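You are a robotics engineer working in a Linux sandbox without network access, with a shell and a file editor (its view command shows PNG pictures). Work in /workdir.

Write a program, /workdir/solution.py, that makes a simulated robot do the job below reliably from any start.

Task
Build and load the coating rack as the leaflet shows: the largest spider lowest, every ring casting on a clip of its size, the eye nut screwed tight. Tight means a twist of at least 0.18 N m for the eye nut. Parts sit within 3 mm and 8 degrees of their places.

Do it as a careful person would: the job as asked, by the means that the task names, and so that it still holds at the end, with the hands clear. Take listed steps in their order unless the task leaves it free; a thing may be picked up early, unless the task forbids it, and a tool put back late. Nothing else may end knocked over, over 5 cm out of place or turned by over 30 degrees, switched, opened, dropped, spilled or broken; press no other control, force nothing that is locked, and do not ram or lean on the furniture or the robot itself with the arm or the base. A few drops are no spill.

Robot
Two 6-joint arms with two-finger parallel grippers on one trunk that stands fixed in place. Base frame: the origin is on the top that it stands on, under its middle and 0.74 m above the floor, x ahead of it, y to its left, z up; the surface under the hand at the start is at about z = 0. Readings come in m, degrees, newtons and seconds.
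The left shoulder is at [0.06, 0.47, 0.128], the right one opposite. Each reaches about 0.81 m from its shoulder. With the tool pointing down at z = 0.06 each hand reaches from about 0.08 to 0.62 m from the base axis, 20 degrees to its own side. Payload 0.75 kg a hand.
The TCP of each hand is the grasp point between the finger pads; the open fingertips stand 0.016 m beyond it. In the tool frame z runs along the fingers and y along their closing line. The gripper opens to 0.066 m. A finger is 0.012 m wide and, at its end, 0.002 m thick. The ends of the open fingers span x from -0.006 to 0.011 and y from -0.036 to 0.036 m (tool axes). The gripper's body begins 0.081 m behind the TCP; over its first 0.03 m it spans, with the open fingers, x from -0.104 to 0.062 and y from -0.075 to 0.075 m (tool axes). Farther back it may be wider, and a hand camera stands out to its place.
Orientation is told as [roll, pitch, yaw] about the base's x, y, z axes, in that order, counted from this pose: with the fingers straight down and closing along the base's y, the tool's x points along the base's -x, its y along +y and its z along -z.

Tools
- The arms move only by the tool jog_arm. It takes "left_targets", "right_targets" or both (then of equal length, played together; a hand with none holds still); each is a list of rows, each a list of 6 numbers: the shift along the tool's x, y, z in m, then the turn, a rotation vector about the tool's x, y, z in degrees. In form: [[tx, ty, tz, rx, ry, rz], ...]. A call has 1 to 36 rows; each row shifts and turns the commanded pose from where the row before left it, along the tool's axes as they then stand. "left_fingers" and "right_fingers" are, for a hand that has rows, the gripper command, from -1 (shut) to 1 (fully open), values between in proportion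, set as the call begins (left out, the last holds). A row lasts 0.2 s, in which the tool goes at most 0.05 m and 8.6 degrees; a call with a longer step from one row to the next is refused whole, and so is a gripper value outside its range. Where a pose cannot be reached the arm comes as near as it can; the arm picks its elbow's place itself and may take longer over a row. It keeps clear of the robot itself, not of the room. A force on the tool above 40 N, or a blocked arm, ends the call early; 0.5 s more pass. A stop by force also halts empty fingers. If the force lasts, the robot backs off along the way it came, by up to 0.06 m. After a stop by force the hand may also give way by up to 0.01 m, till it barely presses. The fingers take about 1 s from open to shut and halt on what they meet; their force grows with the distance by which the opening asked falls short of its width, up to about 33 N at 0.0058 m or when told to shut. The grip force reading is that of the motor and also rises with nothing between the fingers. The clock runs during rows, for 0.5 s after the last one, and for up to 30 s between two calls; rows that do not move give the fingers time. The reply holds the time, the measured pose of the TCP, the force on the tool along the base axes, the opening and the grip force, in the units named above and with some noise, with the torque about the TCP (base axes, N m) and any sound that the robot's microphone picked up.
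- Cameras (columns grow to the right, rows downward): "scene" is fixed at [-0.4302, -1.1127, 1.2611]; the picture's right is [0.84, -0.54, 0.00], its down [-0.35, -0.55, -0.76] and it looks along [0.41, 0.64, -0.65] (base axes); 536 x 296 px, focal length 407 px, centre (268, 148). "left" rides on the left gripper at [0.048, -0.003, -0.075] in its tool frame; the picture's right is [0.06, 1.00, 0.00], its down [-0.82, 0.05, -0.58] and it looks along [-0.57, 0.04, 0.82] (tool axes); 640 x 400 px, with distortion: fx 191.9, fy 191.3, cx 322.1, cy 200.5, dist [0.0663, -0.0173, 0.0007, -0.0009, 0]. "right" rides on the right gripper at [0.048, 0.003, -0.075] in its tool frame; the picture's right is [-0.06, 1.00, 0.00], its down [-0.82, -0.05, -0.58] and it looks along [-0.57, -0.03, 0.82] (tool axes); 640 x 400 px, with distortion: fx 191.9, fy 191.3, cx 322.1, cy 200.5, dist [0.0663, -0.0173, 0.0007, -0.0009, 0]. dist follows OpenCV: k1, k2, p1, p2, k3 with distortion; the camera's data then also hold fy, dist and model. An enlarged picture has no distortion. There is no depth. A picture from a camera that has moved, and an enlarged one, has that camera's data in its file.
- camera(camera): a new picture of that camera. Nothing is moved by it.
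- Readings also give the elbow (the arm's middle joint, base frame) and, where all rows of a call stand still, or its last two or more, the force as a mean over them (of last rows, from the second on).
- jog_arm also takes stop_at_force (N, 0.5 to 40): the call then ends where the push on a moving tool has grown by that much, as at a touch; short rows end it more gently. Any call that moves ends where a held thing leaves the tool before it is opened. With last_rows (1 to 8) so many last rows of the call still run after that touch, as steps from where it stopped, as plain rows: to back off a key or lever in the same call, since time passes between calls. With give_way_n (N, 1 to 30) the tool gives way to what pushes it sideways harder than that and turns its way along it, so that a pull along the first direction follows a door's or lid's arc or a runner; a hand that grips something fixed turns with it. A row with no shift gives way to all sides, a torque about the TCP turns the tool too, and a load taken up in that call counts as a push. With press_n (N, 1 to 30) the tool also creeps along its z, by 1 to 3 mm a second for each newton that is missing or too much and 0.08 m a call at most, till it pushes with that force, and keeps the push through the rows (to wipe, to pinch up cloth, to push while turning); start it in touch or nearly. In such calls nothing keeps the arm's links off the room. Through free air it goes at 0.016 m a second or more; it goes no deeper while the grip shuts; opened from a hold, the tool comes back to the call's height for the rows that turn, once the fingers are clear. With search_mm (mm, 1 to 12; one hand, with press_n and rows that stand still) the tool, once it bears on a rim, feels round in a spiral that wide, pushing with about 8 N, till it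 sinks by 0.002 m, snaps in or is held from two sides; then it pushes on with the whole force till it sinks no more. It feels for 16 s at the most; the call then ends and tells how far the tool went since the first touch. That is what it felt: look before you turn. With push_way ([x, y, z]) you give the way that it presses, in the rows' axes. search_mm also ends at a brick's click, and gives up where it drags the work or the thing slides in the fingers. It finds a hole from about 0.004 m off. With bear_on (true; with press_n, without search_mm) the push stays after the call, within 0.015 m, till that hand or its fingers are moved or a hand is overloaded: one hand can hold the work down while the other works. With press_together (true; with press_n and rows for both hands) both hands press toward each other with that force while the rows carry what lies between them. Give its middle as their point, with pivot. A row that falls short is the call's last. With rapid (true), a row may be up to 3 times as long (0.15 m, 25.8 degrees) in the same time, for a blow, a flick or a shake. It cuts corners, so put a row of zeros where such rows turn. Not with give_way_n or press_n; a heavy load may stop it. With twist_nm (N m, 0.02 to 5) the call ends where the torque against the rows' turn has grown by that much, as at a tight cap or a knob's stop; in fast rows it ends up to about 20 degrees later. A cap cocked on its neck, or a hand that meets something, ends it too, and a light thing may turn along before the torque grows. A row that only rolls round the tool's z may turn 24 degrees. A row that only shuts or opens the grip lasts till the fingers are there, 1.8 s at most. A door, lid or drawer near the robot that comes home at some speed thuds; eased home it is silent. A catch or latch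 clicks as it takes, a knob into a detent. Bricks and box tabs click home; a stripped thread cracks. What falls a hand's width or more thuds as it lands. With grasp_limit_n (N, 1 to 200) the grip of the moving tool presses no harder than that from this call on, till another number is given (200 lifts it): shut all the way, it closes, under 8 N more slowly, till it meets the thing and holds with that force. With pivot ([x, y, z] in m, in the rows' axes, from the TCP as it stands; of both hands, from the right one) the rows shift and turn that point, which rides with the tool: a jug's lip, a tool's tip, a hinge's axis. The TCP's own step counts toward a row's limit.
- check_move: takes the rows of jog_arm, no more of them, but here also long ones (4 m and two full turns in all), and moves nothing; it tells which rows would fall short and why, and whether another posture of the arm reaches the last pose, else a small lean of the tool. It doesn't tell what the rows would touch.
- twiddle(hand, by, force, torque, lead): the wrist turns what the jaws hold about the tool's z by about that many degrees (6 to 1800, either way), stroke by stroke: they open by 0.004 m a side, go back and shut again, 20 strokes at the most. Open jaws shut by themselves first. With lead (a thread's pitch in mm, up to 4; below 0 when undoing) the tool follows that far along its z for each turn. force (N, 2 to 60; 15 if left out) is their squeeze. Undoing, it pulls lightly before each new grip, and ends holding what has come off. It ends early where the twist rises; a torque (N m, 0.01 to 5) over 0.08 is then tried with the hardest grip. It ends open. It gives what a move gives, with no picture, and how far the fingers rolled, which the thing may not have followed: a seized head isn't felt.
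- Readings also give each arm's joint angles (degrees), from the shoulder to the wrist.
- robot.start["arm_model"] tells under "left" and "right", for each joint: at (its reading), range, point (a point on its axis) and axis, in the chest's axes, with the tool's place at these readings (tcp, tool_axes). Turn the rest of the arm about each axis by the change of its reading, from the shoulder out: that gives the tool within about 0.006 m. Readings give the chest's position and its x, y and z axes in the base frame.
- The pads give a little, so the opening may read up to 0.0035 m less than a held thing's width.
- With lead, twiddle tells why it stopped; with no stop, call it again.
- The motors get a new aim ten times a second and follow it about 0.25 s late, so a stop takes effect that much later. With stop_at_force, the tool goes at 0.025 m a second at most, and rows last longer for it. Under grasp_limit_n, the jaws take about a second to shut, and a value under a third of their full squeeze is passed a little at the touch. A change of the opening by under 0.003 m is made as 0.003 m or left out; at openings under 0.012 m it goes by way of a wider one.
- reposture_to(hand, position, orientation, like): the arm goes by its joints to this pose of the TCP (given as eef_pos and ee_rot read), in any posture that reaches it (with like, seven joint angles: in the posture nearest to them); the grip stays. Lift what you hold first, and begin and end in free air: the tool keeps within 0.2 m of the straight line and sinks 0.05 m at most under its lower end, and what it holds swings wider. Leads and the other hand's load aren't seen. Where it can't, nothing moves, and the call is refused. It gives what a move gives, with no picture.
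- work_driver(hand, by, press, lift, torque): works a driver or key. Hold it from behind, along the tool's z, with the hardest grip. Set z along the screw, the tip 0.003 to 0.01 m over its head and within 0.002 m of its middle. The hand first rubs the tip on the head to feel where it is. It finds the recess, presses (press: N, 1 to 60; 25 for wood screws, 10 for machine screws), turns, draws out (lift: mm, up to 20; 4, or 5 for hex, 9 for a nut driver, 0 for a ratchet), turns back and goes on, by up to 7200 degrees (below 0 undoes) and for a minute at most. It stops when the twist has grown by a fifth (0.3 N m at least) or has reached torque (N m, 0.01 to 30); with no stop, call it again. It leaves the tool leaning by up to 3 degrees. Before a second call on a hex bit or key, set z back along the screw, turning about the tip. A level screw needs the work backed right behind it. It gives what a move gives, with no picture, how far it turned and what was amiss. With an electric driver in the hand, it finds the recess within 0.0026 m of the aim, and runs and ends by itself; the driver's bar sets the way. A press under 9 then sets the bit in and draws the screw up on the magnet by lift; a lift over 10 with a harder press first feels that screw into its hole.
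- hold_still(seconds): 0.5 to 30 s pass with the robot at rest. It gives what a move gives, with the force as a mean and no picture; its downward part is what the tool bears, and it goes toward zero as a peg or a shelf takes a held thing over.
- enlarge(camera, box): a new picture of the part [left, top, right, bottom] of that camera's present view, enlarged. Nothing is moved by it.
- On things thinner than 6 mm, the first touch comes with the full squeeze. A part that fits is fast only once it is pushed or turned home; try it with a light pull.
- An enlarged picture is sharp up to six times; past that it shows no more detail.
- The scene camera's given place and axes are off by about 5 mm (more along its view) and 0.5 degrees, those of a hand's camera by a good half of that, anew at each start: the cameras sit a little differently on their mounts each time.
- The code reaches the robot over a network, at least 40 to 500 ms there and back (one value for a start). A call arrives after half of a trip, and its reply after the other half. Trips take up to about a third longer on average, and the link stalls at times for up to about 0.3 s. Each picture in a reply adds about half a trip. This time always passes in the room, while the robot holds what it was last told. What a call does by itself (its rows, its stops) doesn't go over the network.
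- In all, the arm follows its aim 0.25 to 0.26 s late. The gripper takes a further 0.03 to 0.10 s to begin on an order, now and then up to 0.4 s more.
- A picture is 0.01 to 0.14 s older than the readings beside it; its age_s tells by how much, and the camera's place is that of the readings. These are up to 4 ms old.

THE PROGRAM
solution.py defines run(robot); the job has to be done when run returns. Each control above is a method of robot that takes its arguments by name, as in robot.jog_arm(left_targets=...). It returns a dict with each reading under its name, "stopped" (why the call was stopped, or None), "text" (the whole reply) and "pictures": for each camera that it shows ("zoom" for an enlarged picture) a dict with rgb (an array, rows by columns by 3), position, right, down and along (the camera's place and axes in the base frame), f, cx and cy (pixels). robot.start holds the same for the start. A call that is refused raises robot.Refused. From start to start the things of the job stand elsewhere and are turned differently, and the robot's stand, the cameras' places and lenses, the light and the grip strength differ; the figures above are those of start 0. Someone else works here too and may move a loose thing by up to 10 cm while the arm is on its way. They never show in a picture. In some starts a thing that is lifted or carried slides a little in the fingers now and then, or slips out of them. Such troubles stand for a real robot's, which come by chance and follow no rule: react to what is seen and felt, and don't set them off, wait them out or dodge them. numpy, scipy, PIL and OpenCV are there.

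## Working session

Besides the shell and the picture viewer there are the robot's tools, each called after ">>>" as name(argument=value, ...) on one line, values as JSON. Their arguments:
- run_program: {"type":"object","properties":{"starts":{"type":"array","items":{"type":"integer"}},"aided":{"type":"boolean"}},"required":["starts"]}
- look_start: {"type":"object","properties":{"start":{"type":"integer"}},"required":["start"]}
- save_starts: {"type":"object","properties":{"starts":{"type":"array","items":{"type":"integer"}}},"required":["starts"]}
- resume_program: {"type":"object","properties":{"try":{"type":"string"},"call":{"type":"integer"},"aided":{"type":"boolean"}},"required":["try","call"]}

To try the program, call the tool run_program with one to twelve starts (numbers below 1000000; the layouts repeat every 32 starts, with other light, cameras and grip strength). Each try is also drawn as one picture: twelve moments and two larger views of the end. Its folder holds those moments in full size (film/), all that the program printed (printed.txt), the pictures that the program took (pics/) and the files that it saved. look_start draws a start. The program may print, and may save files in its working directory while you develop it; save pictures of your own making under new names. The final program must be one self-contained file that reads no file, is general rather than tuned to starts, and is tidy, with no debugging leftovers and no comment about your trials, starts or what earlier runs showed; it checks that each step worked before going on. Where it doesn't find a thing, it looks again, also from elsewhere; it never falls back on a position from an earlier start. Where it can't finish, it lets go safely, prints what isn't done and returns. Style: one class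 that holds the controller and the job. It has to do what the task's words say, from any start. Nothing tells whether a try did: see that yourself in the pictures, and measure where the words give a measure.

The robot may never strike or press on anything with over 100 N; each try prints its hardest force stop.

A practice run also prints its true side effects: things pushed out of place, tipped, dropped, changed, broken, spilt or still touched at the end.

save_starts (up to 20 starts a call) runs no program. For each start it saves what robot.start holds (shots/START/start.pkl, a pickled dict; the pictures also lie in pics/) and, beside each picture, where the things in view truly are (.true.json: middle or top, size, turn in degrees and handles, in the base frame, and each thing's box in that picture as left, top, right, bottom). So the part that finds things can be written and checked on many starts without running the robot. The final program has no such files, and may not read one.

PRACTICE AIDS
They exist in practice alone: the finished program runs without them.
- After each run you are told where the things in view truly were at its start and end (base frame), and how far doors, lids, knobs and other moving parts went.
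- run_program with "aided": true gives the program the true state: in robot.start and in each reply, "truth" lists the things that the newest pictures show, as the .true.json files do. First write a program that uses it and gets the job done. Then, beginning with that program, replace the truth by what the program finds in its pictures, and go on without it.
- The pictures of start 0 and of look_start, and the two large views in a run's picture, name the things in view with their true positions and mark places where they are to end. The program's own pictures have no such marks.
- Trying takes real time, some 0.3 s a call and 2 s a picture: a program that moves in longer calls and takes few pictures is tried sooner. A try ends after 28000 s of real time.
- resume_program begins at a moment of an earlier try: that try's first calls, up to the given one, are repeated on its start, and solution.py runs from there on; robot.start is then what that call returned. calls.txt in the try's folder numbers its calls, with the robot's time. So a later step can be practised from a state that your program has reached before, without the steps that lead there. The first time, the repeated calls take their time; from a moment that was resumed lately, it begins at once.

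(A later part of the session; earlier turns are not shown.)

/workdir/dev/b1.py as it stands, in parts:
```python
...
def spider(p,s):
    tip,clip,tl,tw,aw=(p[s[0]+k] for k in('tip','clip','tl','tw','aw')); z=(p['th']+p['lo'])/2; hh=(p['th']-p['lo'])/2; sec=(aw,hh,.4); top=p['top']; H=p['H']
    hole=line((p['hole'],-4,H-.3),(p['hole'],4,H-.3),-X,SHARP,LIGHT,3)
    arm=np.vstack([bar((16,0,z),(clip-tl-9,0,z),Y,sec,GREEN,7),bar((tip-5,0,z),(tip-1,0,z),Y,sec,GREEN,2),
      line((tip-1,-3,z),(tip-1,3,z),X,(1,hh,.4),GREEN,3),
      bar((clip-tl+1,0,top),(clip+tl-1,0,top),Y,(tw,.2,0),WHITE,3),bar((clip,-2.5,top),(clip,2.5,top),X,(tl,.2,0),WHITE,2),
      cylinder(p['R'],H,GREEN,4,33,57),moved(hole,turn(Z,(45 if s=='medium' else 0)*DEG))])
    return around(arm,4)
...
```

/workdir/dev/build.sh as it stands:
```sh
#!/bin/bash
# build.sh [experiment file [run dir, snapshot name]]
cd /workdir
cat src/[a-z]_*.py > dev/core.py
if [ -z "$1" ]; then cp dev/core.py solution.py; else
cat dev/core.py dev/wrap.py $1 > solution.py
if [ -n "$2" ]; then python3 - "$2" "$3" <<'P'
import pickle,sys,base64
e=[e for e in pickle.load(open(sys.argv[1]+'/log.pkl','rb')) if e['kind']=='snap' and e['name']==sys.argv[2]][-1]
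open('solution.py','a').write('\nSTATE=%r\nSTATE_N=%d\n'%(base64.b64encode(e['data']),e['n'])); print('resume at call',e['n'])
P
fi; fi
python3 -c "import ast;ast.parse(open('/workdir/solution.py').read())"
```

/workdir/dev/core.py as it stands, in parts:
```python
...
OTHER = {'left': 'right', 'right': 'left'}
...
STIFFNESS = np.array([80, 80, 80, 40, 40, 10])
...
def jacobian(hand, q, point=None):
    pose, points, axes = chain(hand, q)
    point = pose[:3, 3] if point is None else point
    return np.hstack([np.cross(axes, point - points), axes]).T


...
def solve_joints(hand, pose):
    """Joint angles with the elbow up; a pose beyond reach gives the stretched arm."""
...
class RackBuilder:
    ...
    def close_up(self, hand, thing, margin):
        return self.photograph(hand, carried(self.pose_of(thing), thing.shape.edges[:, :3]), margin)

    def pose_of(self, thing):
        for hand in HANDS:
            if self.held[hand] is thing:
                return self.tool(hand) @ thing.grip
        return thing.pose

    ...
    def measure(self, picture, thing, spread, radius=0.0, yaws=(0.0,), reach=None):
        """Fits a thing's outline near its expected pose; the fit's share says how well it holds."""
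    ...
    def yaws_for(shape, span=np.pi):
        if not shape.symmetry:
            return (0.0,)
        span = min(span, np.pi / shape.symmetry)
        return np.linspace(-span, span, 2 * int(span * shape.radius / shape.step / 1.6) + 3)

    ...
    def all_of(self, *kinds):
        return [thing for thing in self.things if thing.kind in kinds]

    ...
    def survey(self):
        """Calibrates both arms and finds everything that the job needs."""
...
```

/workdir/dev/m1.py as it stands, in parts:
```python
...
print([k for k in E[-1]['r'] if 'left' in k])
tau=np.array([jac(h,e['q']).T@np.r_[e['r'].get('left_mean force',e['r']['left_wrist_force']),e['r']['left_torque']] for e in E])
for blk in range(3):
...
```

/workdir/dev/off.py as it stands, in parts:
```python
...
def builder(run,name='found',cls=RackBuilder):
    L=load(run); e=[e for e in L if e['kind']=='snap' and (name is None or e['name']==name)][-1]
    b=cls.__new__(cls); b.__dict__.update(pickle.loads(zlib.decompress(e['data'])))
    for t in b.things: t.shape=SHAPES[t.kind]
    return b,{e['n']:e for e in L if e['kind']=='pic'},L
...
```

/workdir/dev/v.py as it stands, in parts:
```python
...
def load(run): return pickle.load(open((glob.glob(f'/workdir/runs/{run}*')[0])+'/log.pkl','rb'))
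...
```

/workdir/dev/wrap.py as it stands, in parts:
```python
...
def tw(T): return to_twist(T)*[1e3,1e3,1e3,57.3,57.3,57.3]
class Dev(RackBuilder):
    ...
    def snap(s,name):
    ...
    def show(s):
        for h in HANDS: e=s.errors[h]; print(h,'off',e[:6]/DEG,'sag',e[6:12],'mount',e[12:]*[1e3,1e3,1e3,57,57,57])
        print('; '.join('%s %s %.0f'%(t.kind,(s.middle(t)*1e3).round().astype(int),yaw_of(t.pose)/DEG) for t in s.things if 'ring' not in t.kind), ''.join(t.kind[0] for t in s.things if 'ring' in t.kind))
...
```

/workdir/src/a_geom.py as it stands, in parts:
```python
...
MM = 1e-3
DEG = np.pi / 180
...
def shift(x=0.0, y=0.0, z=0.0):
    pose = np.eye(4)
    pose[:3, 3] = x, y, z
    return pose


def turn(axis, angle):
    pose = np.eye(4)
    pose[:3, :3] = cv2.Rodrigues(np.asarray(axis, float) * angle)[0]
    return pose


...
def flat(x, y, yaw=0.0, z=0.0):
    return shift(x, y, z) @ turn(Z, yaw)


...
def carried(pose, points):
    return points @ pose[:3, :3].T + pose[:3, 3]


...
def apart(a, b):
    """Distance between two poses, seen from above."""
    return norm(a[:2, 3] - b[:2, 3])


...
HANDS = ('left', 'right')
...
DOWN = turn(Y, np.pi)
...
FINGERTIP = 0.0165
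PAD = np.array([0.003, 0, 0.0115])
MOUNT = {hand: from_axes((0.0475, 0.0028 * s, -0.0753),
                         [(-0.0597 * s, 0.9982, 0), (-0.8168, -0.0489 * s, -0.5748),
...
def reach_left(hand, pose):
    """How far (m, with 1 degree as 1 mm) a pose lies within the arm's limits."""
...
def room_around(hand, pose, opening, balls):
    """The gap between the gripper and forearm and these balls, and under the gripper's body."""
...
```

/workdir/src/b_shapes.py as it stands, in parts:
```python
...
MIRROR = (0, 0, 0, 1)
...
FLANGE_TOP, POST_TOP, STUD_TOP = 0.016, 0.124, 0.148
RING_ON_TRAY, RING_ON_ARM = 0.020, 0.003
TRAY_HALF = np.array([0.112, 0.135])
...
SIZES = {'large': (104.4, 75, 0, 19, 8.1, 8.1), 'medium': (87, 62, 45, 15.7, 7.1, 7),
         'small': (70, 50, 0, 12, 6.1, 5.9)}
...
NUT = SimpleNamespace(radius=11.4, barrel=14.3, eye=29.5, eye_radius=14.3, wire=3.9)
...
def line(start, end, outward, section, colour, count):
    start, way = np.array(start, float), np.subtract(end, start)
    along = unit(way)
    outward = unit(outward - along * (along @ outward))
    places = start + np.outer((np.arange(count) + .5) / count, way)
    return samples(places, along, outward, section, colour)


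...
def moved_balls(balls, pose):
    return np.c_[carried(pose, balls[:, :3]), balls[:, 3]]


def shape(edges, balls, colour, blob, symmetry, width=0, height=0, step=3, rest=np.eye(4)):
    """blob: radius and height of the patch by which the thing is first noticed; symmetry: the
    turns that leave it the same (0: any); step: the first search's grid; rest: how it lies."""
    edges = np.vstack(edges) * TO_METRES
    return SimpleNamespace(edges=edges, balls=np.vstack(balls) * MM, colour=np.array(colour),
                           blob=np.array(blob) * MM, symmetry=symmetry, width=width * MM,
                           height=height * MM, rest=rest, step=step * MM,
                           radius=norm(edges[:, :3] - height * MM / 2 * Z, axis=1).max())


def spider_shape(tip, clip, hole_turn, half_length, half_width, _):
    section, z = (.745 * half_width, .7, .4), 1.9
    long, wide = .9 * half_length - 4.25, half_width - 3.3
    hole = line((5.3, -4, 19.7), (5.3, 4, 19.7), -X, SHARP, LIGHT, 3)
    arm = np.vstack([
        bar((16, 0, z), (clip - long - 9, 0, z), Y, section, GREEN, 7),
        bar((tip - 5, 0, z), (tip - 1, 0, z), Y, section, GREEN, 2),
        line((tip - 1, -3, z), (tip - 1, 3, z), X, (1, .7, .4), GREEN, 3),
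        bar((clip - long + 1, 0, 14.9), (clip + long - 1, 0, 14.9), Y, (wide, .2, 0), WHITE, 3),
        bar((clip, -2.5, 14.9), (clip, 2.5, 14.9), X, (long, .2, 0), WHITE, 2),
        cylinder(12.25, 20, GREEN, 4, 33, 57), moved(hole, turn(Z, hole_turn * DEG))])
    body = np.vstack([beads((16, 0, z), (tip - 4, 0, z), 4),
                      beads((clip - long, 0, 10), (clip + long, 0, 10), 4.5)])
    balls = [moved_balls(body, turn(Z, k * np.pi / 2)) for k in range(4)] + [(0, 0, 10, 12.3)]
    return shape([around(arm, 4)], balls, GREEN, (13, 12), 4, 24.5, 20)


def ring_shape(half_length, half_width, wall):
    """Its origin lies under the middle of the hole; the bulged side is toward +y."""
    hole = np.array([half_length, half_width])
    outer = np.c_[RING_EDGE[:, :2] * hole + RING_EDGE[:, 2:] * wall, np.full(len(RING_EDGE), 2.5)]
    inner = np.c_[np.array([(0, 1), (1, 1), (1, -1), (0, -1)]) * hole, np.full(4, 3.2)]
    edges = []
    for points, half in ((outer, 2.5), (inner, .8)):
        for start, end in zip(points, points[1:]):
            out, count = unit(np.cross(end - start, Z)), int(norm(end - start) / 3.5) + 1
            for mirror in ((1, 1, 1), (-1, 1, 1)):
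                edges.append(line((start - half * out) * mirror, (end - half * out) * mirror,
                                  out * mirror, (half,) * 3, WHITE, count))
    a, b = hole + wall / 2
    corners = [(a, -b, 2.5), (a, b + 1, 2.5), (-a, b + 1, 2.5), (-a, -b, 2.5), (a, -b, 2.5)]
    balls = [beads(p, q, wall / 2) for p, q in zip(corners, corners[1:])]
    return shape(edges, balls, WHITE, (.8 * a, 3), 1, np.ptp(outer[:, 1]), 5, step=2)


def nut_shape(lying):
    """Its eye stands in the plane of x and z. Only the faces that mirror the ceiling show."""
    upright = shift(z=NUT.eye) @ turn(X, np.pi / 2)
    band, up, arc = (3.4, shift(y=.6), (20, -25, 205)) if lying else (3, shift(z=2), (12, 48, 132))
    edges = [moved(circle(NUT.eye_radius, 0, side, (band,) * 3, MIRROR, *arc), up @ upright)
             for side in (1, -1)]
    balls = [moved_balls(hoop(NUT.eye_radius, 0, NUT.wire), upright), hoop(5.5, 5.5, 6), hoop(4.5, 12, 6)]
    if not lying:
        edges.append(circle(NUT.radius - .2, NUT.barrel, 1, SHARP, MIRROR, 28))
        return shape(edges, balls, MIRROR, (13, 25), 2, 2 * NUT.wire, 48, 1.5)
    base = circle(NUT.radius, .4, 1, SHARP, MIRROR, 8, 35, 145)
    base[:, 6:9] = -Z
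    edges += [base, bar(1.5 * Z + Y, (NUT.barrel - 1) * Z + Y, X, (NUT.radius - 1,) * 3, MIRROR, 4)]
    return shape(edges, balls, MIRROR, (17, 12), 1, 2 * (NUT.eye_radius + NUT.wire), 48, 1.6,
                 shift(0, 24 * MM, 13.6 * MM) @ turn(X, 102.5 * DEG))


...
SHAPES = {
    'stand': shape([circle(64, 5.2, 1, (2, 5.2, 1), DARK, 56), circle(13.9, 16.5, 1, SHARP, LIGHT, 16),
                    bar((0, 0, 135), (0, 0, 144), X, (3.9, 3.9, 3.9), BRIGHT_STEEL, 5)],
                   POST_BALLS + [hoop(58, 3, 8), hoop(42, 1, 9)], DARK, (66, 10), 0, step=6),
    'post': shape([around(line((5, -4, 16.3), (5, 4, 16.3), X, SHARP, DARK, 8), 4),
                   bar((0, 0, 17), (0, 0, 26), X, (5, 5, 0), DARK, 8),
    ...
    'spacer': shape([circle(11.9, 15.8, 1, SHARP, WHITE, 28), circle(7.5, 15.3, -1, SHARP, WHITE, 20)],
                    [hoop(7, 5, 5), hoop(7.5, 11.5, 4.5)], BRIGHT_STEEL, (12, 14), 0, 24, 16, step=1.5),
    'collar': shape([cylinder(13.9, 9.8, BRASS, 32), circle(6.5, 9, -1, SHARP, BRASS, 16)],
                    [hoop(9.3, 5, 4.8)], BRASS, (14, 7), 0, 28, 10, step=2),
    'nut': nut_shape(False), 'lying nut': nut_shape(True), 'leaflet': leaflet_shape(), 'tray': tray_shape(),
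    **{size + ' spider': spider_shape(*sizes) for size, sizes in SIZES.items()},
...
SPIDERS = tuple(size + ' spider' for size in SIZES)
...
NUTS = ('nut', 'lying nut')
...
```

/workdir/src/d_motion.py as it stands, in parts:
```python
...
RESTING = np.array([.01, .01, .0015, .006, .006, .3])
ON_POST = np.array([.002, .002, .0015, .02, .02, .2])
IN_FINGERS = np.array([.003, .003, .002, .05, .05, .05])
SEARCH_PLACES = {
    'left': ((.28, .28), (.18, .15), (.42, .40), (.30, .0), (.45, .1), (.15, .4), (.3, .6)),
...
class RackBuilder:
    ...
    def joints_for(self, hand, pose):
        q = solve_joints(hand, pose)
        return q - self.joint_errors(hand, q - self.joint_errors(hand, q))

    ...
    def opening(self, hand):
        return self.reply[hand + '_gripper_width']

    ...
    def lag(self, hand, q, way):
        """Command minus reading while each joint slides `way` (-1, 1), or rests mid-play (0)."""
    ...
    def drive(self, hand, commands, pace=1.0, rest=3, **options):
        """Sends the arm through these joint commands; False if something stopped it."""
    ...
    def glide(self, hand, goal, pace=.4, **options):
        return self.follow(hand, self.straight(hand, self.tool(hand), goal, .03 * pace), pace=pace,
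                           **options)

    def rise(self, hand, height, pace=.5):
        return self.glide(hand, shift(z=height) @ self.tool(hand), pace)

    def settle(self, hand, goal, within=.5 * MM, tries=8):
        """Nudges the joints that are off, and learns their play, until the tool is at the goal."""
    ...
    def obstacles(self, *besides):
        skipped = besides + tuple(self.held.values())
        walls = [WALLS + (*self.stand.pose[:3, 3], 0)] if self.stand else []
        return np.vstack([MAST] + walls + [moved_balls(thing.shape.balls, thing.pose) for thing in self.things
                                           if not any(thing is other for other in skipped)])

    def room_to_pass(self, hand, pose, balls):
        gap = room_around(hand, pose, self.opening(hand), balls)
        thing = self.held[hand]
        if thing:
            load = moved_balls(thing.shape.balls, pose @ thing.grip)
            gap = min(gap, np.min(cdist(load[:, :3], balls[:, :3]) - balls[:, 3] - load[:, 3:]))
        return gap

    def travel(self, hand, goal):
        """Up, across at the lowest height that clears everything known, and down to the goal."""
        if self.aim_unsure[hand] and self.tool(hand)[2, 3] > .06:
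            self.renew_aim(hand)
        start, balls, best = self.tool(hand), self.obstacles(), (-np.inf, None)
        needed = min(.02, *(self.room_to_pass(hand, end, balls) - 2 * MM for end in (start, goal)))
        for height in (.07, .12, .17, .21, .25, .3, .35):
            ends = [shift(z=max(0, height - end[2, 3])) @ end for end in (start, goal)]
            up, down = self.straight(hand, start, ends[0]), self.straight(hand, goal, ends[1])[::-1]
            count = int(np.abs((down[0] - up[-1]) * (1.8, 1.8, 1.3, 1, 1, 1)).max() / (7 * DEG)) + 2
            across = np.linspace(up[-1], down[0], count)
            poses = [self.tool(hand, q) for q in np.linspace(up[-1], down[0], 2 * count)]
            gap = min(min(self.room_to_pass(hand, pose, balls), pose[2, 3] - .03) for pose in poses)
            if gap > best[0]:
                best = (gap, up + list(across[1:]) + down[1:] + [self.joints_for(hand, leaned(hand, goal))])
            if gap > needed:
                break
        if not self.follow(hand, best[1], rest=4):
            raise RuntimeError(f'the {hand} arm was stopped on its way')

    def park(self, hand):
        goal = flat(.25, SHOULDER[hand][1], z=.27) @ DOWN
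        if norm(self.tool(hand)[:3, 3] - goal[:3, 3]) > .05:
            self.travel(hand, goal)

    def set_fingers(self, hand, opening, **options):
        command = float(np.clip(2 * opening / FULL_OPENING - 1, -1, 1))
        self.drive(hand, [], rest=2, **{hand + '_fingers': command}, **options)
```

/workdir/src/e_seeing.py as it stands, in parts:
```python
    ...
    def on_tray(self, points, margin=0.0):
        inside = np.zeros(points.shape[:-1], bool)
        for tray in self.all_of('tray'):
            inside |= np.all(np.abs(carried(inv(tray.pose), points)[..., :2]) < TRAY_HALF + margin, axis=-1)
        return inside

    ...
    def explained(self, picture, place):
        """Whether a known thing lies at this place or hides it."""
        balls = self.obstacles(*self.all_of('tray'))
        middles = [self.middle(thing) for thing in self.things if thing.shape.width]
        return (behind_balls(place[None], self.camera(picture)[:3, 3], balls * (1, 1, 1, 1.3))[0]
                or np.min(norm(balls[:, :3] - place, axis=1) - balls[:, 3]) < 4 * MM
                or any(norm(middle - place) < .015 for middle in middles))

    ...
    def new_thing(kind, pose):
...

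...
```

```bash
cd /workdir; python3 - <<'E'
import json,glob,numpy as np,collections
np.set_printoptions(precision=3,suppress=True,linewidth=170)
R=collections.defaultdict(list); up=[]
for s in range(32):
    T={}
    for f in glob.glob(f'shots/{s}/pics/*.true.json'):
        d=json.load(open(f)); L=d if isinstance(d,list) else d.get('things',d)
        for t in L:
            p=t.get('centre') or t.get('top')
            if p: T[(t['name'],tuple(p))]=t
    for (n,p),t in T.items():
        R[n].append(list(p)+list(t.get('size',[0,0,0])))
        if 'nut' in n: up.append((s,t['tilt']))
for n,v in R.items():
    v=np.array(v); print(n,len(v),v.min(0),v.max(0))
print(up)
E
```

```text
spacer 93 [ 0.333 -0.713  0.008  0.022  0.022  0.016] [0.666 0.031 0.008 0.022 0.022 0.016]
large spider 32 [ 0.22  -0.375  0.01   0.209  0.209  0.02 ] [ 0.285 -0.075  0.01   0.209  0.209  0.02 ]
large ring casting 125 [0.112 0.03  0.023 0.054 0.035 0.005] [0.308 0.588 0.023 0.054 0.035 0.005]
medium spider 32 [ 0.142 -0.586  0.01   0.174  0.174  0.02 ] [ 0.276 -0.259  0.01   0.174  0.174  0.02 ]
medium ring casting 127 [0.182 0.025 0.023 0.045 0.031 0.005] [0.378 0.589 0.023 0.045 0.031 0.005]
small spider 32 [ 0.387 -0.355  0.01   0.14   0.14   0.02 ] [ 0.587 -0.039  0.01   0.14   0.14   0.02 ]
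small ring casting 69 [0.241 0.141 0.023 0.035 0.027 0.005] [0.441 0.605 0.023 0.035 0.027 0.005]
brass collar 1 [ 0.582 -0.282  0.005  0.026  0.026  0.01 ] [ 0.582 -0.282  0.005  0.026  0.026  0.01 ]
eye nut 1 [ 0.494 -0.531  0.008  0.04   0.022  0.049] [ 0.494 -0.531  0.008  0.04   0.022  0.049]
[(2, 103)]
```

```bash
cd /workdir; cat > src/f_plan.py <<'E'

    # ------------------------------------------------------------ planning

    def floor_under(self, pose):
        return TRAY_FLOOR if self.on_tray(pose[:3, 3]) else 0.0

    def above_floor(self, pose):
        """The tool's pose, raised as far as its fingertips need."""
        lowest = carried(pose, FINGERTIP_CORNERS)[:, 2].min()
        return shift(z=max(0, self.floor_under(pose) + .7 * MM - lowest)) @ pose

    def strain(self, hand, pose, height, opening, balls):
        """How awkward it is to come down on this pose from a height above it; inf if it can't be done."""
        poses = (pose, shift(z=height) @ pose)
        reach = min(reach_left(hand, pose) for pose in poses)
        if reach < 4 * MM:
            return np.inf
        room = min(room_around(hand, pose, opening, balls) for pose in poses)
        if room < 3 * MM:
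            return np.inf
        return 2 * np.exp(-reach / .015) + 6 * np.exp(-room / .007)

    def ways_to(self, thing, goals, grasps, balls):
        """The ways in which a hand can have the thing at one of the goals, the easiest first.
        grasps: {(hand, index): cost so far}."""
        ways = []
        for (hand, index), cost in grasps.items():
            grasp = thing.shape.grasps[index]
            for goal in goals:
                pose = self.above_floor(goal.pose @ grasp.pose)
                strain = self.strain(hand, pose, goal.height, grasp.width + SPARE_OPENING, balls)
                if strain < np.inf:
                    ways.append(SimpleNamespace(cost=cost + goal.cost + strain, thing=thing, hand=hand,
                                                index=index, grasp=grasp, goal=goal))
        return sorted(ways, key=lambda way: way.cost)

    @staticmethod
    def goal(pose, height=HOVER, cost=0.0, final=False):
        return SimpleNamespace(pose=pose, height=height, cost=cost, final=final)

    @staticmethod
    def all_grasps(thing):
        return {(hand, k): grasp.cost for hand in HANDS for k, grasp in enumerate(thing.shape.grasps)}

    @staticmethod
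    def cheapest(ways, number):
        grasps = {}
        for way in ways:
            if sum(hand == way.hand for hand, _ in grasps) < number:
                grasps.setdefault((way.hand, way.index), way.cost)
        return grasps

    def free_spot(self, thing, balls):
        """A random place on the bare table, away from the rack, where the thing could stand."""
        pose = flat(*self.random.uniform((.16, -.45, -np.pi), (.46, .45, np.pi)))
        load = moved_balls(thing.shape.balls, pose)
        gap = np.min(cdist(load[:, :3], balls[:, :3]) - balls[:, 3] - load[:, 3:])
        if gap > .025 and apart(pose, self.stand.pose) > .13 + thing.shape.radius / 2:
            return pose
        return None

    def plan(self, things, seats):
        """The easiest move of one of these things to a seat, or else to a spot on the way there."""
        best = SimpleNamespace(cost=np.inf)
        picks = []
        for thing in things:
            balls = self.obstacles(thing)
            picks.append(self.ways_to(thing, [self.goal(thing.pose)], self.all_grasps(thing), balls))
            if thing.kind != 'lying nut':
                direct = self.ways_to(thing, seats, self.cheapest(picks[-1], 60), balls)
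                best = min([best] + direct[:1], key=lambda way: way.cost)
        picks = min(picks, key=lambda ways: ways[0].cost if ways else np.inf)
        if best.cost < RELAY_COST:
            return best
        if not picks:
            raise RuntimeError(f'no hand can get at the {things[0].kind}')
        thing = picks[0].thing
        stood, balls = self.new_thing(thing.kind.replace('lying ', ''), None), self.obstacles(thing)
        puts = self.cheapest(self.ways_to(stood, seats, self.all_grasps(stood), balls), 12)
        picks, spots = self.cheapest(picks, 12), 0
        for _ in range(3000):
            spot = self.free_spot(stood, balls)
            if spot is None:
                continue
            first = self.ways_to(thing, [self.goal(spot)], picks, balls)
            if first and first[0].cost + RELAY_COST < best.cost:
                second = self.ways_to(stood, [self.goal(spot)], puts, balls)
                first[0].cost += RELAY_COST + (second[0].cost if second else 20 + 10 * abs(spot[1, 3]))
                best = min(best, first[0], key=lambda way: way.cost)
            spots += 1
            if spots >= 60 and best.cost < RELAY_COST + spots / 30:
                break
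        if best.cost == np.inf:
            raise RuntimeError(f'no way to bring the {thing.kind} to its place')
        return best

    def post_seats(self, kind, height):
        """Where a part may be let go on the post: at its seat, or a short slide above it."""
        turns = [0.0]
        if kind in SPIDERS:
            turns = (np.arange(4) * 90 + SIZES[kind.split()[0]][2]) * DEG
        elif kind != 'nut':
            turns = np.arange(12) * 30 * DEG
        slides = [slide for slide in (.001, .012, .025, .04) if height + slide < POST_TOP - .005] or [.001]
        return [self.goal(self.stand.pose @ flat(0, 0, yaw, height + slide), ENTRY - height - slide,
                          20 * slide, True) for yaw in turns for slide in slides]

    def clip_seat(self, spider, arm):
        reach = SIZES[spider.kind.split()[0]][1] * MM
        return spider.pose @ turn(Z, arm * np.pi / 2) @ shift(reach, 0, RING_ON_ARM)
E
python3 - <<'E'
def sub(path,a,b):
    s=open(path).read(); assert s.count(a)==1,(path,a,s.count(a)); open(path,'w').write(s.replace(a,b))
A='/workdir/src/a_geom.py';B='/workdir/src/b_shapes.py'; D='/workdir/src/d_motion.py'
sub(A,"PAD = np.array([0.003, 0, 0.0115])\n","FINGERTIP_CORNERS = np.array([(-0.0025, 0, FINGERTIP), (0.0085, 0, FINGERTIP)])\nPAD = np.array([0.003, 0, 0.0115])\n")
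sub(B,"def shape(edges, balls, colour, blob, symmetry, width=0, height=0, step=3, rest=np.eye(4)):",
'''def grasps(point, width, yaws, tilts=range(-45, 46, 9), cost=0.0, frame=np.eye(4)):
    """Poses of the tool with its pads at this point, turned and then tilted about their closing line."""
    return [SimpleNamespace(
        pose=shift(*np.multiply(point, MM)) @ frame @ turn(Z, yaw * DEG) @ turn(Y, tilt * DEG) @ DOWN @ shift(*-PAD),
        width=width * MM, cost=cost + (tilt / 40) ** 2) for yaw in yaws for tilt in tilts]


def shape(edges, balls, colour, blob, symmetry, grasps=(), height=0, step=3, rest=np.eye(4)):''')
sub(B,"width=width * MM,\n                           height","grasps=grasps,\n                           height")
sub(B,"GREEN, (13, 12), 4, 24.5, 20)","GREEN, (13, 12), 4,\n                 grasps((0, 0, 12.5), 24, range(0, 360, 15)), 20)")
sub(B,"(.8 * a, 3), 1, np.ptp(outer[:, 1]), 5, step=2)","(.8 * a, 3), 1,\n                 grasps((0, .245 * wall, 2.7), np.ptp(outer[:, 1]), (0, 180), range(-50, 51, 5)), 5, step=2)")
sub(B,"(13, 25), 2, 2 * NUT.wire, 48, 1.5)","(13, 25), 2, grasps((0, 0, 9), 2 * NUT.radius, (0, 180), (0,)),\n                     48, 1.5)")
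sub(B,"""    return shape(edges, balls, MIRROR, (17, 12), 1, 2 * (NUT.eye_radius + NUT.wire), 48, 1.6,
""","""    across = grasps((0, 0, NUT.eye), 2 * (NUT.eye_radius + NUT.wire), (90,), range(44, 69, 4))
    across += grasps((0, 0, NUT.eye), 2 * (NUT.eye_radius + NUT.wire), (-90,), range(-44, -69, -4))
    return shape(edges, balls, MIRROR, (17, 12), 1, across, 48, 1.6,
""")
sub(B,"(12, 14), 0, 24, 16, step=1.5)","(12, 14), 0,\n                    grasps((0, 0, 9.5), 23, range(0, 360, 30)), 16, step=1.5)")
sub(B,"(14, 7), 0, 28, 10, step=2)","(14, 7), 0, grasps((0, 0, 6.5), 27, range(0, 360, 30)), 10, step=2)")
sub(B,"RING_ON_TRAY, RING_ON_ARM = 0.020, 0.003","TRAY_FLOOR, RING_ON_TRAY, RING_ON_ARM = 0.008, 0.020, 0.003")
sub(D,"SEARCH_PLACES = {","HOVER, ENTRY, SPARE_OPENING = 0.035, STUD_TOP + 0.012, 0.014\nRELAY_COST = 3.0\nSEARCH_PLACES = {")
sub('/workdir/src/e_seeing.py',"if thing.shape.width]","if thing.shape.grasps]")
E
dev/build.sh; python3 - <<'E'
import sys; sys.path.insert(0,'/workdir/dev')
from off import *
sh=SHAPES['lying nut']
for g in sh.grasps: P=sh.rest@g.pose; print(P[:3,2],P[:3,0],g.pose[:3,2],g.pose[:3,0])
E
```

```text
[-0.    0.85 -0.52] [-0.   -0.52 -0.85] [-0.   -0.69 -0.72] [-0.   -0.72  0.69]
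[-0.    0.81 -0.58] [-0.   -0.58 -0.81] [-0.   -0.74 -0.67] [-0.   -0.67  0.74]
[-0.    0.77 -0.64] [-0.   -0.64 -0.77] [-0.   -0.79 -0.62] [-0.   -0.62  0.79]
[-0.    0.73 -0.69] [-0.   -0.69 -0.73] [-0.   -0.83 -0.56] [-0.   -0.56  0.83]
[-0.    0.68 -0.74] [-0.   -0.74 -0.68] [-0.   -0.87 -0.5 ] [-0.   -0.5   0.87]
[-0.    0.62 -0.78] [-0.   -0.78 -0.62] [-0.   -0.9  -0.44] [-0.   -0.44  0.9 ]
[-0.    0.57 -0.82] [-0.   -0.82 -0.57] [-0.   -0.93 -0.37] [-0.   -0.37  0.93]
[ 0.    0.85 -0.52] [-0.    0.52  0.85] [ 0.   -0.69 -0.72] [-0.    0.72 -0.69]
[ 0.    0.81 -0.58] [-0.    0.58  0.81] [ 0.   -0.74 -0.67] [-0.    0.67 -0.74]
[ 0.    0.77 -0.64] [-0.    0.64  0.77] [ 0.   -0.79 -0.62] [-0.    0.62 -0.79]
[ 0.    0.73 -0.69] [-0.    0.69  0.73] [ 0.   -0.83 -0.56] [-0.    0.56 -0.83]
[ 0.    0.68 -0.74] [-0.    0.74  0.68] [ 0.   -0.87 -0.5 ] [-0.    0.5  -0.87]
[ 0.    0.62 -0.78] [-0.    0.78  0.62] [ 0.   -0.9  -0.44] [-0.    0.44 -0.9 ]
[ 0.    0.57 -0.82] [-0.    0.82  0.57] [ 0.   -0.93 -0.37] [-0.    0.37 -0.93]
```

```bash
cd /workdir; cat > dev/q1.py <<'E'
from off import *
import time
def desc(w):
    P=w.goal.pose@w.grasp.pose
    return '%s c%.1f t%d%s'%(w.hand[0],w.cost,np.arccos(min(1,-P[2,2]))/DEG,(' s%d'%(w.goal.cost/20*1e3) if w.goal.cost>.03 else '') if w.goal.final else ' ->(%d,%d)'%tuple(w.goal.pose[:2,3]*1e3))
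def inst(b,kinds,seats,seat=None):
    out=[]
    for k in range(4):
        t0=time.time()
        try: w=b.plan([t for t in b.all_of(*kinds) if not t.fitted],seats)
        except RuntimeError as e: print('  FAIL',kinds,e); return None
        out.append(desc(w)+(' %.0fs'%(time.time()-t0) if time.time()-t0>3 else '')); t=w.thing; t.pose=w.goal.pose; t.kind=t.kind.replace('lying ',''); t.shape=SHAPES[t.kind]
        if w.goal.final:
            if seat is not None: t.pose[2,3]=seat
            t.fitted=True; break
    print(' | '.join(out),end=';  '); return t
for run in sys.argv[1:]:
    b,P,L=builder(run); print('\n==',run,b.stand.pose[:2,3])
    for t in b.all_of('nut'):
        if t.pose[2,2]<.5: t.kind='lying nut'; t.shape=SHAPES[t.kind]
    h=FLANGE_TOP
    for size in SIZES:
        inst(b,('spacer',),b.post_seats('spacer',h),h); h+=.016
        sp=inst(b,(size+' spider',),b.post_seats(size+' spider',h),h); h+=.02
        print('\n   ',end='')
        for k in range(4): inst(b,(size+' ring',),[b.goal(b.clip_seat(sp,k),.03,0,True)])
        print()
    inst(b,('collar',),b.post_seats('collar',h),h); h+=.01
    if b.all_of(*NUTS): inst(b,NUTS,b.post_seats('nut',h),h)
E
cd dev; time python3 q1.py 015_start11 015_start4
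```

```text
== 015_start11 [0.31 0.01]
r c2.8 t36 s25 4s;  r c2.1 t18 s40;  
   l c5.7 t4;  l c3.3 t14;  l c3.9 t14;  l c8.3 t14 ->(200,-123) | r c0.7 t14;  
r c1.8 t8 s40;  r c1.4 t18;  
   l c2.8 t0;  l c5.3 t10;  l c1.5 t14;  l c2.1 t19;  
r c1.0 t18;  r c0.8 t18;  
   l c1.8 t10;  l c1.6 t4;  l c1.4 t4;  l c2.7 t10;  
r c0.7 t18;  r c11.5 t64 ->(163,-60) | l c1.6 t0;  
== 015_start4 [ 0.31 -0.14]
r c2.8 t36 s25 9s;  r c1.9 t8 s40;  
   l c3.1 t14;  r c5.0 t10;  l c7.2 t10 ->(176,-59) | r c0.7 t14;  l c8.6 t14 ->(165,-66) | r c1.5 t4;  
r c1.6 t8 s40 6s;  r c1.2 t8;  
   l c1.7 t19;  r c4.3 t10;  l c6.1 t14 ->(391,2) | r c1.3 t4;  l c6.3 t14 ->(167,-55) | r c1.2 t14;  
r c0.8 t8;  r c0.6 t8;  
   l c5.7 t10 ->(163,-59) | r c0.7 t14;  r c5.7 t25;  l c3.3 t19;  l c5.9 t10 ->(176,-51) | r c0.8 t10;  
r c0.5 t8;  r c11.3 t64 ->(449,-321) | r c0.5 t0;  
real	0m48.484s
user	0m48.251s
sys	0m0.396s
```

```bash
cd /workdir; cat > src/g_hands.py <<'E'

    # ------------------------------------------------------------ picking and placing

    def look_at(self, hand, thing, spread, radius=.006, span=.12):
        """Measures a thing anew near its expected pose; False if it isn't there."""
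        picture = self.close_up(hand, thing, radius + 3 * MM)
        fit = self.measure(picture, thing, spread, radius, self.yaws_for(thing.shape, span))
        if fit.share < .62 or fit.count < .22 * len(thing.shape.edges):
            return False
        thing.pose = fit.pose
        return True

    def forget(self, thing):
        self.things = [other for other in self.things if other is not thing]

    def pick(self, hand, thing, grasp):
        self.park(OTHER[hand])
        self.set_fingers(hand, grasp.width + SPARE_OPENING)
        planned = self.tool_on(thing.pose, grasp)
        self.travel(hand, shift(z=HOVER) @ planned)
        for height in (.012, 0):
            if not self.look_at(hand, thing, RESTING):
                self.forget(thing)
                raise RuntimeError(f'the {thing.kind} is not where it was')
            goal = shift(z=height) @ self.tool_on(thing.pose, grasp)
            self.glide(hand, goal)
            self.settle(hand, goal, 1.5 * MM if height else .6 * MM)
        self.set_fingers(hand, 0)
        self.held[hand], thing.grip, thing.width = thing, inv(self.tool(hand)) @ thing.pose, grasp.width
        self.rise(hand, HOVER)
        self.check_grip(hand)

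    def check_grip(self, hand):
        """Measures how the held thing lies in the fingers now."""
        thing = self.held[hand]
        if self.opening(hand) < thing.width - 6 * MM:
            raise RuntimeError(f'the {thing.kind} is not in the fingers')
        if not self.look_at(hand, thing, IN_FINGERS, .004):
            raise RuntimeError(f'the {thing.kind} has shifted in the fingers')
        thing.grip = inv(self.tool(hand)) @ thing.pose

    def bring(self, hand, pose, within=None):
        """Takes the held thing straight to this pose; returns how far above it the thing stays."""
        goal = pose @ inv(self.held[hand].grip)
        self.glide(hand, goal)
        if within:
            self.settle(hand, goal, within)
        return self.pose_of(self.held[hand])[2, 3] - pose[2, 3]

    def release(self, hand, height):
        thing = self.held[hand]
        thing.pose, self.held[hand] = self.pose_of(thing), None
        self.set_fingers(hand, thing.width + SPARE_OPENING)
        self.rise(hand, height)

    def set_down(self, hand, spot):
        thing = self.held[hand]
        self.travel(hand, shift(z=HOVER) @ spot @ inv(thing.grip))
        self.check_grip(hand)
        tips = carried(spot @ inv(thing.grip), FINGERTIP_CORNERS)[:, 2].min()
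        self.bring(hand, shift(z=max(.5 * MM, MM - tips)) @ spot, MM)
        self.release(hand, HOVER)
        thing.kind = thing.kind.replace('lying ', '')
        thing.shape, thing.pose = SHAPES[thing.kind], spot

    def post_offset(self, hand):
        """How far the post's tip lies, as this hand sees it now, from where it is expected."""
        seen = self.stand.pose
        for _ in range(2):
            picture = self.close_up(hand, self.stand, .008)
            fit = self.measure(picture, self.stand, ON_POST)
            if fit.share > .6:
                seen = fit.pose
                break
        return shift(*(seen - self.stand.pose)[:3] @ (0, 0, STUD_TOP, 1))

    def put_on_post(self, hand, goal, height):
        thing = self.held[hand]
        self.travel(hand, shift(z=goal.height) @ goal.pose @ inv(thing.grip))
        self.check_grip(hand)
        offset = self.post_offset(hand)
        release = offset @ goal.pose
        levels = np.r_[np.arange(STUD_TOP - .008, goal.pose[2, 3], -.016), goal.pose[2, 3]]
        self.bring(hand, shift(z=STUD_TOP + .004 - goal.pose[2, 3]) @ release, .5 * MM)
        for level in levels:
            short = self.bring(hand, shift(z=level - goal.pose[2, 3]) @ release)
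            print('   level %.0f short %.1f' % (level * 1e3, short * 1e3), tw(inv(release) @ self.pose_of(thing)), self.reply[hand + '_wrist_force'])
            if short > 5 * MM:
                raise RuntimeError(f'the {thing.kind} does not go down the post')
        self.release(hand, goal.height)
        thing.pose = shift(z=height - goal.pose[2, 3]) @ goal.pose
        thing.fitted = True

    def push(self, hand, pose, force):
        """Bears straight down on the held thing at this pose, by as much as the soft joints give."""
        q = self.joints_for(hand, pose @ inv(self.held[hand].grip))
        give = -force * jacobian(hand, q, pose[:3, 3])[2] / STIFFNESS
        start = solve_joints(hand, self.aim[hand])
        end = q + give + self.lag(hand, q, 0)
        return self.drive(hand, np.linspace(start, end, 6)[1:], pace=.4)
E
python3 - <<'E'
def sub(path,a,b):
    s=open(path).read(); assert s.count(a)==1,(path,a,s.count(a)); open(path,'w').write(s.replace(a,b))
F='/workdir/src/f_plan.py';B='/workdir/src/b_shapes.py'; D='/workdir/src/d_motion.py'
s=open(F).read(); a=s.index("    def floor_under"); b=s.index("    def strain")
s=s[:a]+'''    @staticmethod
    def tool_on(pose, grasp):
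        """The tool's pose for a grasp; on the table it is raised as far as the fingertips need."""
        tool = pose @ grasp.pose
        if pose[2, 3] > RING_ON_TRAY / 2:
            return tool
        return shift(z=max(0, pose[2, 3] + .7 * MM - carried(tool, FINGERTIP_CORNERS)[:, 2].min())) @ tool

'''+s[b:]
s=s.replace("self.above_floor(goal.pose @ grasp.pose)","self.tool_on(goal.pose, grasp)")
open(F,'w').write(s)
sub(B,"TRAY_FLOOR, RING_ON_TRAY, RING_ON_ARM = 0.008, 0.020, 0.003","RING_ON_TRAY, RING_ON_ARM = 0.020, 0.003")
s=open(B).read().replace("grasps((0, 0, NUT.eye)","grasps((0, 1.2, NUT.eye)"); open(B,'w').write(s)
sub(D,"        needed = min(.02, *(self.room_to_pass(hand, end, balls) - 2 * MM for end in (start, goal)))\n","")
sub(D,"if gap > needed:","if gap > .02:")
E
cat > dev/x3.py <<'E'
def truth_of(b,name,near):
    T=[t for t in b.robot.truth or [] if name in t['name']]
    return min(T,key=lambda t:norm(np.array(t.get('centre') or t.get('top'))-near)) if T else None
def experiment(b):
    if not b.stand:
        b.survey(); b.snap('found'); b.show()
    h=FLANGE_TOP
    for kind in ('spacer','large spider'):
        w=b.plan([t for t in b.all_of(kind) if not t.fitted],b.post_seats(kind,h))
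        print(kind,w.hand,w.cost,w.goal.final,w.goal.height)
        b.pick(w.hand,w.thing,w.grasp); print(' opening',b.opening(w.hand),'grip err',tw(w.grasp.pose@w.thing.grip)); b.snap('held '+kind)
        b.put_on_post(w.hand,w.goal,h); h+=w.thing.shape.height
        print(' look',b.look_at(w.hand,w.thing,ON_POST),tw(w.thing.pose)); b.snap(kind)
    print([(e['calls'],e['ok'],e['err'][:3].round(1).tolist()) for e in b.robot.log if e['kind']=='settle'])
E
dev/build.sh dev/x3.py
```

```text
(no output)
```

>>> run_program(starts=[11], aided=true)

```text
start 11: the program ran to its end; ended at 321 s after 163 calls; force stops 0; side effects: none; picture: runs/016_start11/film.png
truly, at the start (base frame, m): spacer middle [0.427, -0.327, 0.008], turned -91.0 degrees; large spider middle [0.285, -0.225, 0.01], turned -45.0 degrees; large ring casting middle [0.255, 0.439, 0.023], turned -10.0 degrees; large ring casting middle [0.243, 0.374, 0.023], turned -10.0 degrees; large ring casting middle [0.232, 0.309, 0.023], turned -10.0 degrees; large ring casting middle [0.221, 0.244, 0.023], turned -10.0 degrees; spacer middle [0.395, -0.383, 0.008], turned -90.0 degrees; medium spider middle [0.27, -0.395, 0.01], turned -45.0 degrees; medium ring casting middle [0.332, 0.426, 0.023], turned -10.0 degrees; medium ring casting middle [0.32, 0.361, 0.023], turned -10.0 degrees; medium ring casting middle [0.309, 0.296, 0.023], turned -10.0 degrees; medium ring casting middle [0.298, 0.231, 0.023], turned -10.0 degrees; spacer middle [0.422, -0.55, 0.008], turned 75.0 degrees; small spider middle [0.445, -0.205, 0.01], turned -45.0 degrees; small ring casting middle [0.399, 0.414, 0.023], turned -10.0 degrees; small ring casting middle [0.387, 0.349, 0.023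], turned -10.0 degrees
truly, at the end (base frame, m): spacer middle [0.427, -0.327, 0.008], turned -91.0 degrees; large spider middle [0.31, 0.01, 0.044], turned -89.0 degrees; large ring casting middle [0.255, 0.439, 0.023], turned -10.0 degrees; large ring casting middle [0.243, 0.374, 0.023], turned -10.0 degrees; large ring casting middle [0.232, 0.309, 0.023], turned -10.0 degrees; large ring casting middle [0.221, 0.244, 0.023], turned -10.0 degrees; spacer middle [0.395, -0.383, 0.008], turned -90.0 degrees; medium spider middle [0.27, -0.395, 0.01], turned -45.0 degrees; medium ring casting middle [0.332, 0.426, 0.023], turned -10.0 degrees; medium ring casting middle [0.32, 0.361, 0.023], turned -10.0 degrees; medium ring casting middle [0.309, 0.296, 0.023], turned -10.0 degrees; medium ring casting middle [0.298, 0.231, 0.023], turned -10.0 degrees; spacer middle [0.31, 0.01, 0.026], turned 128.0 degrees; small spider middle [0.445, -0.205, 0.01], turned -45.0 degrees; small ring casting middle [0.399, 0.414, 0.023], turned -10.0 degrees; small ring casting middle [0.387, 0.349, 0.023], turned -10.0 degrees
left off [-1.    0.06 -0.36  1.22  0.56 -3.19] sag [ 0.    0.    0.02 -0.    0.01  0.  ] mount [ 0.    1.83 -1.5   0.09  0.28  0.08]
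right off [-0.71 -0.01 -0.43  2.01 -0.22 -1.26] sag [ 0.    0.    0.01  0.01  0.01 -0.  ] mount [ 1.93  1.03 -2.46  0.1   0.2   0.37]
stand [313  11   0] 1; tray [306 330   0] -10; leaflet [506  39   2] -1; medium spider [ 271 -394   10] -45; small spider [ 447 -205    9] 45; large spider [ 287 -224   10] 45; collar [ 431 -505    3] 0; spacer [ 396 -382    8] 0; spacer [ 423 -550    9] 0; spacer [ 428 -327    9] -0; lying nut [ 440 -432   10] 84 mmsmsmslslll
spacer right 2.792057913147031 True 0.11900000000000002
 opening 0.0227 grip err [ 1.21  1.15 -0.52 -0.41  1.08 -0.27]
   level 140 short -0.2 [ 0.44 -1.13 98.84 -0.19  0.13 -0.3 ] [1.1, 0.8, 1.5]
   level 124 short 0.8 [ 0.22  1.34 83.78  0.16 -0.01  0.16] [0.0, 0.1, 1.7]
   level 108 short 2.2 [ 0.98  2.15 69.17  0.23 -0.26  0.26] [0.3, 2.9, 1.2]
   level 92 short 2.3 [ 1.17  2.24 53.3   0.12 -0.39  0.25] [1.1, 2.4, 2.6]
   level 76 short 1.4 [ 0.96  2.23 36.41  0.13 -0.12  0.15] [1.2, 1.1, 1.0]
   level 60 short 2.3 [ 1.17  2.36 21.28  0.18 -0.36  0.15] [0.1, 1.3, 2.2]
   level 44 short 2.2 [ 1.13  2.26  5.17  0.06 -0.3   0.07] [0.5, 0.9, 1.9]
   level 41 short 2.2 [ 1.19  2.24  2.18  0.13 -0.35  0.05] [0.1, 0.8, 1.2]
 look True [311.78  10.87  17.57   0.23   0.06  61.02]
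large spider right 2.0856723928541334 True 0.088
 opening 0.024 grip err [-0.23  0.51 -0.1  -0.13  0.14 -0.17]
   level 140 short -0.9 [-0.14  0.09 67.06  0.13  0.1  -0.17] [0.9, 3.7, -0.4]
   level 124 short 0.9 [-0.55  0.14 52.89  0.38 -0.05  0.07] [-0.4, 0.7, 0.1]
   level 108 short 1.1 [ 0.15 -0.13 37.07  0.37 -0.06 -0.13] [0.7, 0.7, -0.4]
   level 92 short -0.8 [ 0.23 -0.23 19.23  0.23 -0.01 -0.29] [0.2, 0.9, 0.2]
   level 76 short 0.9 [ 0.76  0.09  4.91  0.25 -0.12 -0.41] [0.2, -0.2, -0.4]
   level 72 short 1.2 [ 0.81  0.23  1.22  0.34 -0.1  -0.43] [-0.3, -1.0, 0.7]
 look True [312.45  10.95  32.96  -0.22   0.06   0.66]
[(0, True, [-0.6, -0.6, -0.8]), (1, True, [-0.2, 0.4, 0.3]), (8, np.True_, [-0.2, -0.1, -0.3]), (0, True, [0.5, 1.0, -1.4]), (1, True, [-0.2, -0.0, 0.0]), (7, True, [0.1, -0.0, 0.2])]
cpu 18 calls 163
```

View /workdir/runs/016_start11/film.png

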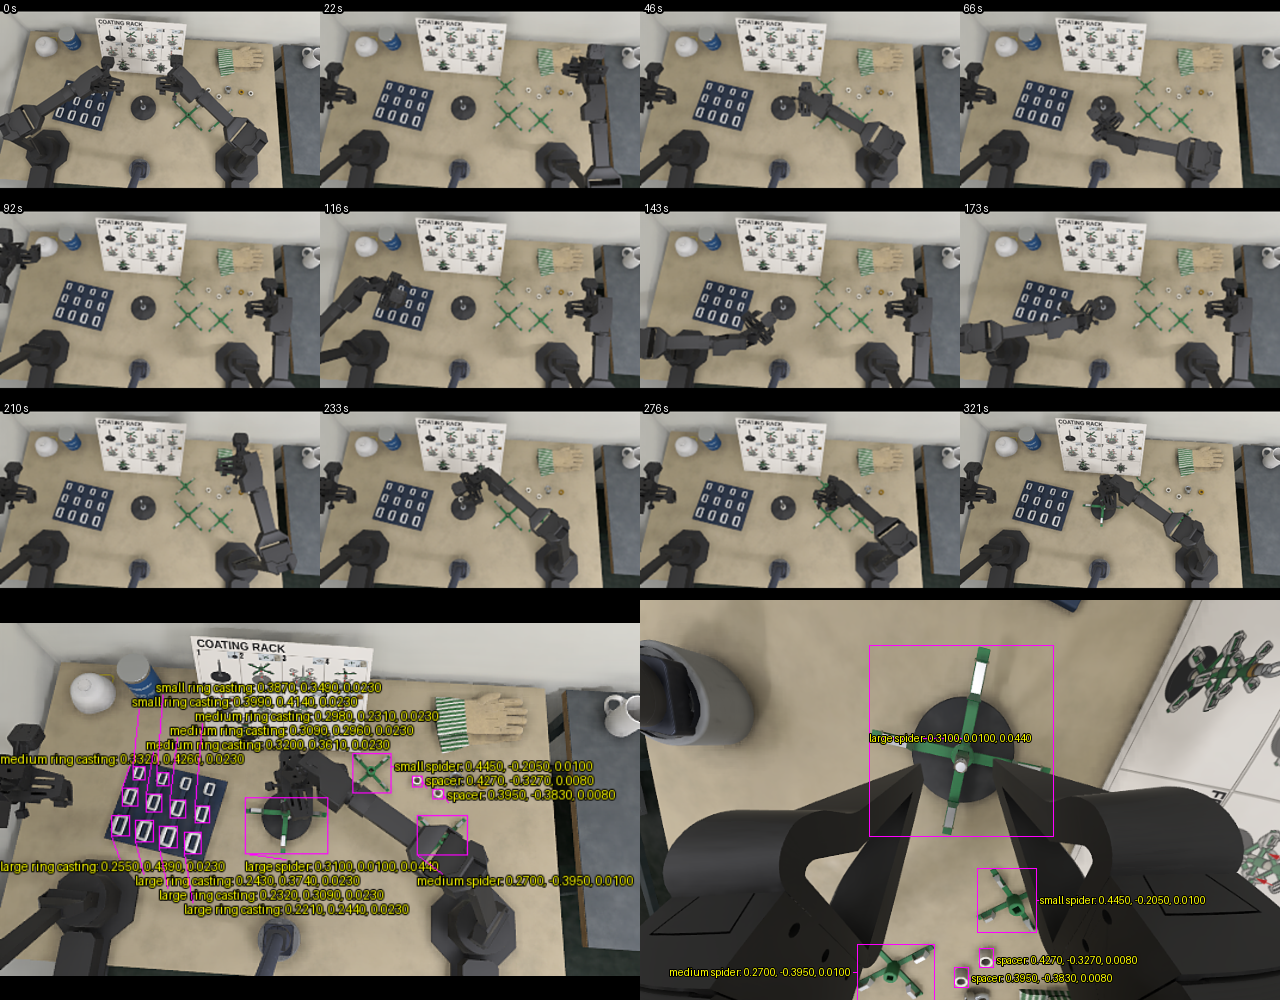

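```bash
cd /workdir; python3 dev/v.py 016_start11 list 90:200; python3 dev/v.py 016_start11 96:200 4 .62
```

```text
90 r z5.9 small spider 0.99 151 (447,-205,-1); medium spider 0.36 55 (447,-204,-0); large spider 0.32 49 (447,-204,-0)
91 r z3.4 large spider 0.98 149 (287,-224,-0); medium spider 0.39 60 (287,-224,1); small spider 0.29 44 (287,-222,0)
92 r z5.9 collar 1.00 48 (431,-505,-2)
93 r z5.9 spacer 1.00 48 (396,-382,0)
94 r z6.0 spacer 1.00 48 (423,-550,1)
96 r full spacer 1.00 48 (429,-326,0); lying nut 0.86 48 (416,-431,14); nut 0.61 25 (446,-423,0)
97 r z6.0 spacer 1.00 48 (428,-327,1)
98 r z6.0 lying nut 0.89 50 (416,-430,14); nut 0.49 22 (425,-432,1)
101 r z5.9 spacer 1.00 48 (424,-551,2)
103 r z5.9 spacer 1.00 48 (425,-551,2)
108 r z5.8 spacer 1.00 39 (425,-548,35)
111 r z5.8 spacer 1.00 39 (312,11,160)
112 r z2.6 stand 0.95 36 (312,11,0)
132 r z6.0 spacer 0.94 16 (312,11,18)
136 r z1.3 large spider 0.96 108 (288,-224,-0)
138 r z1.2 large spider 0.97 103 (289,-224,-0)
143 r z1.2 large spider 0.87 75 (289,-224,33)
145 r z1.2 large spider 0.91 77 (312,11,164)
146 r z3.5 stand 0.81 29 (313,10,-0)
163 r z2.0 large spider 0.99 106 (312,11,33)
```

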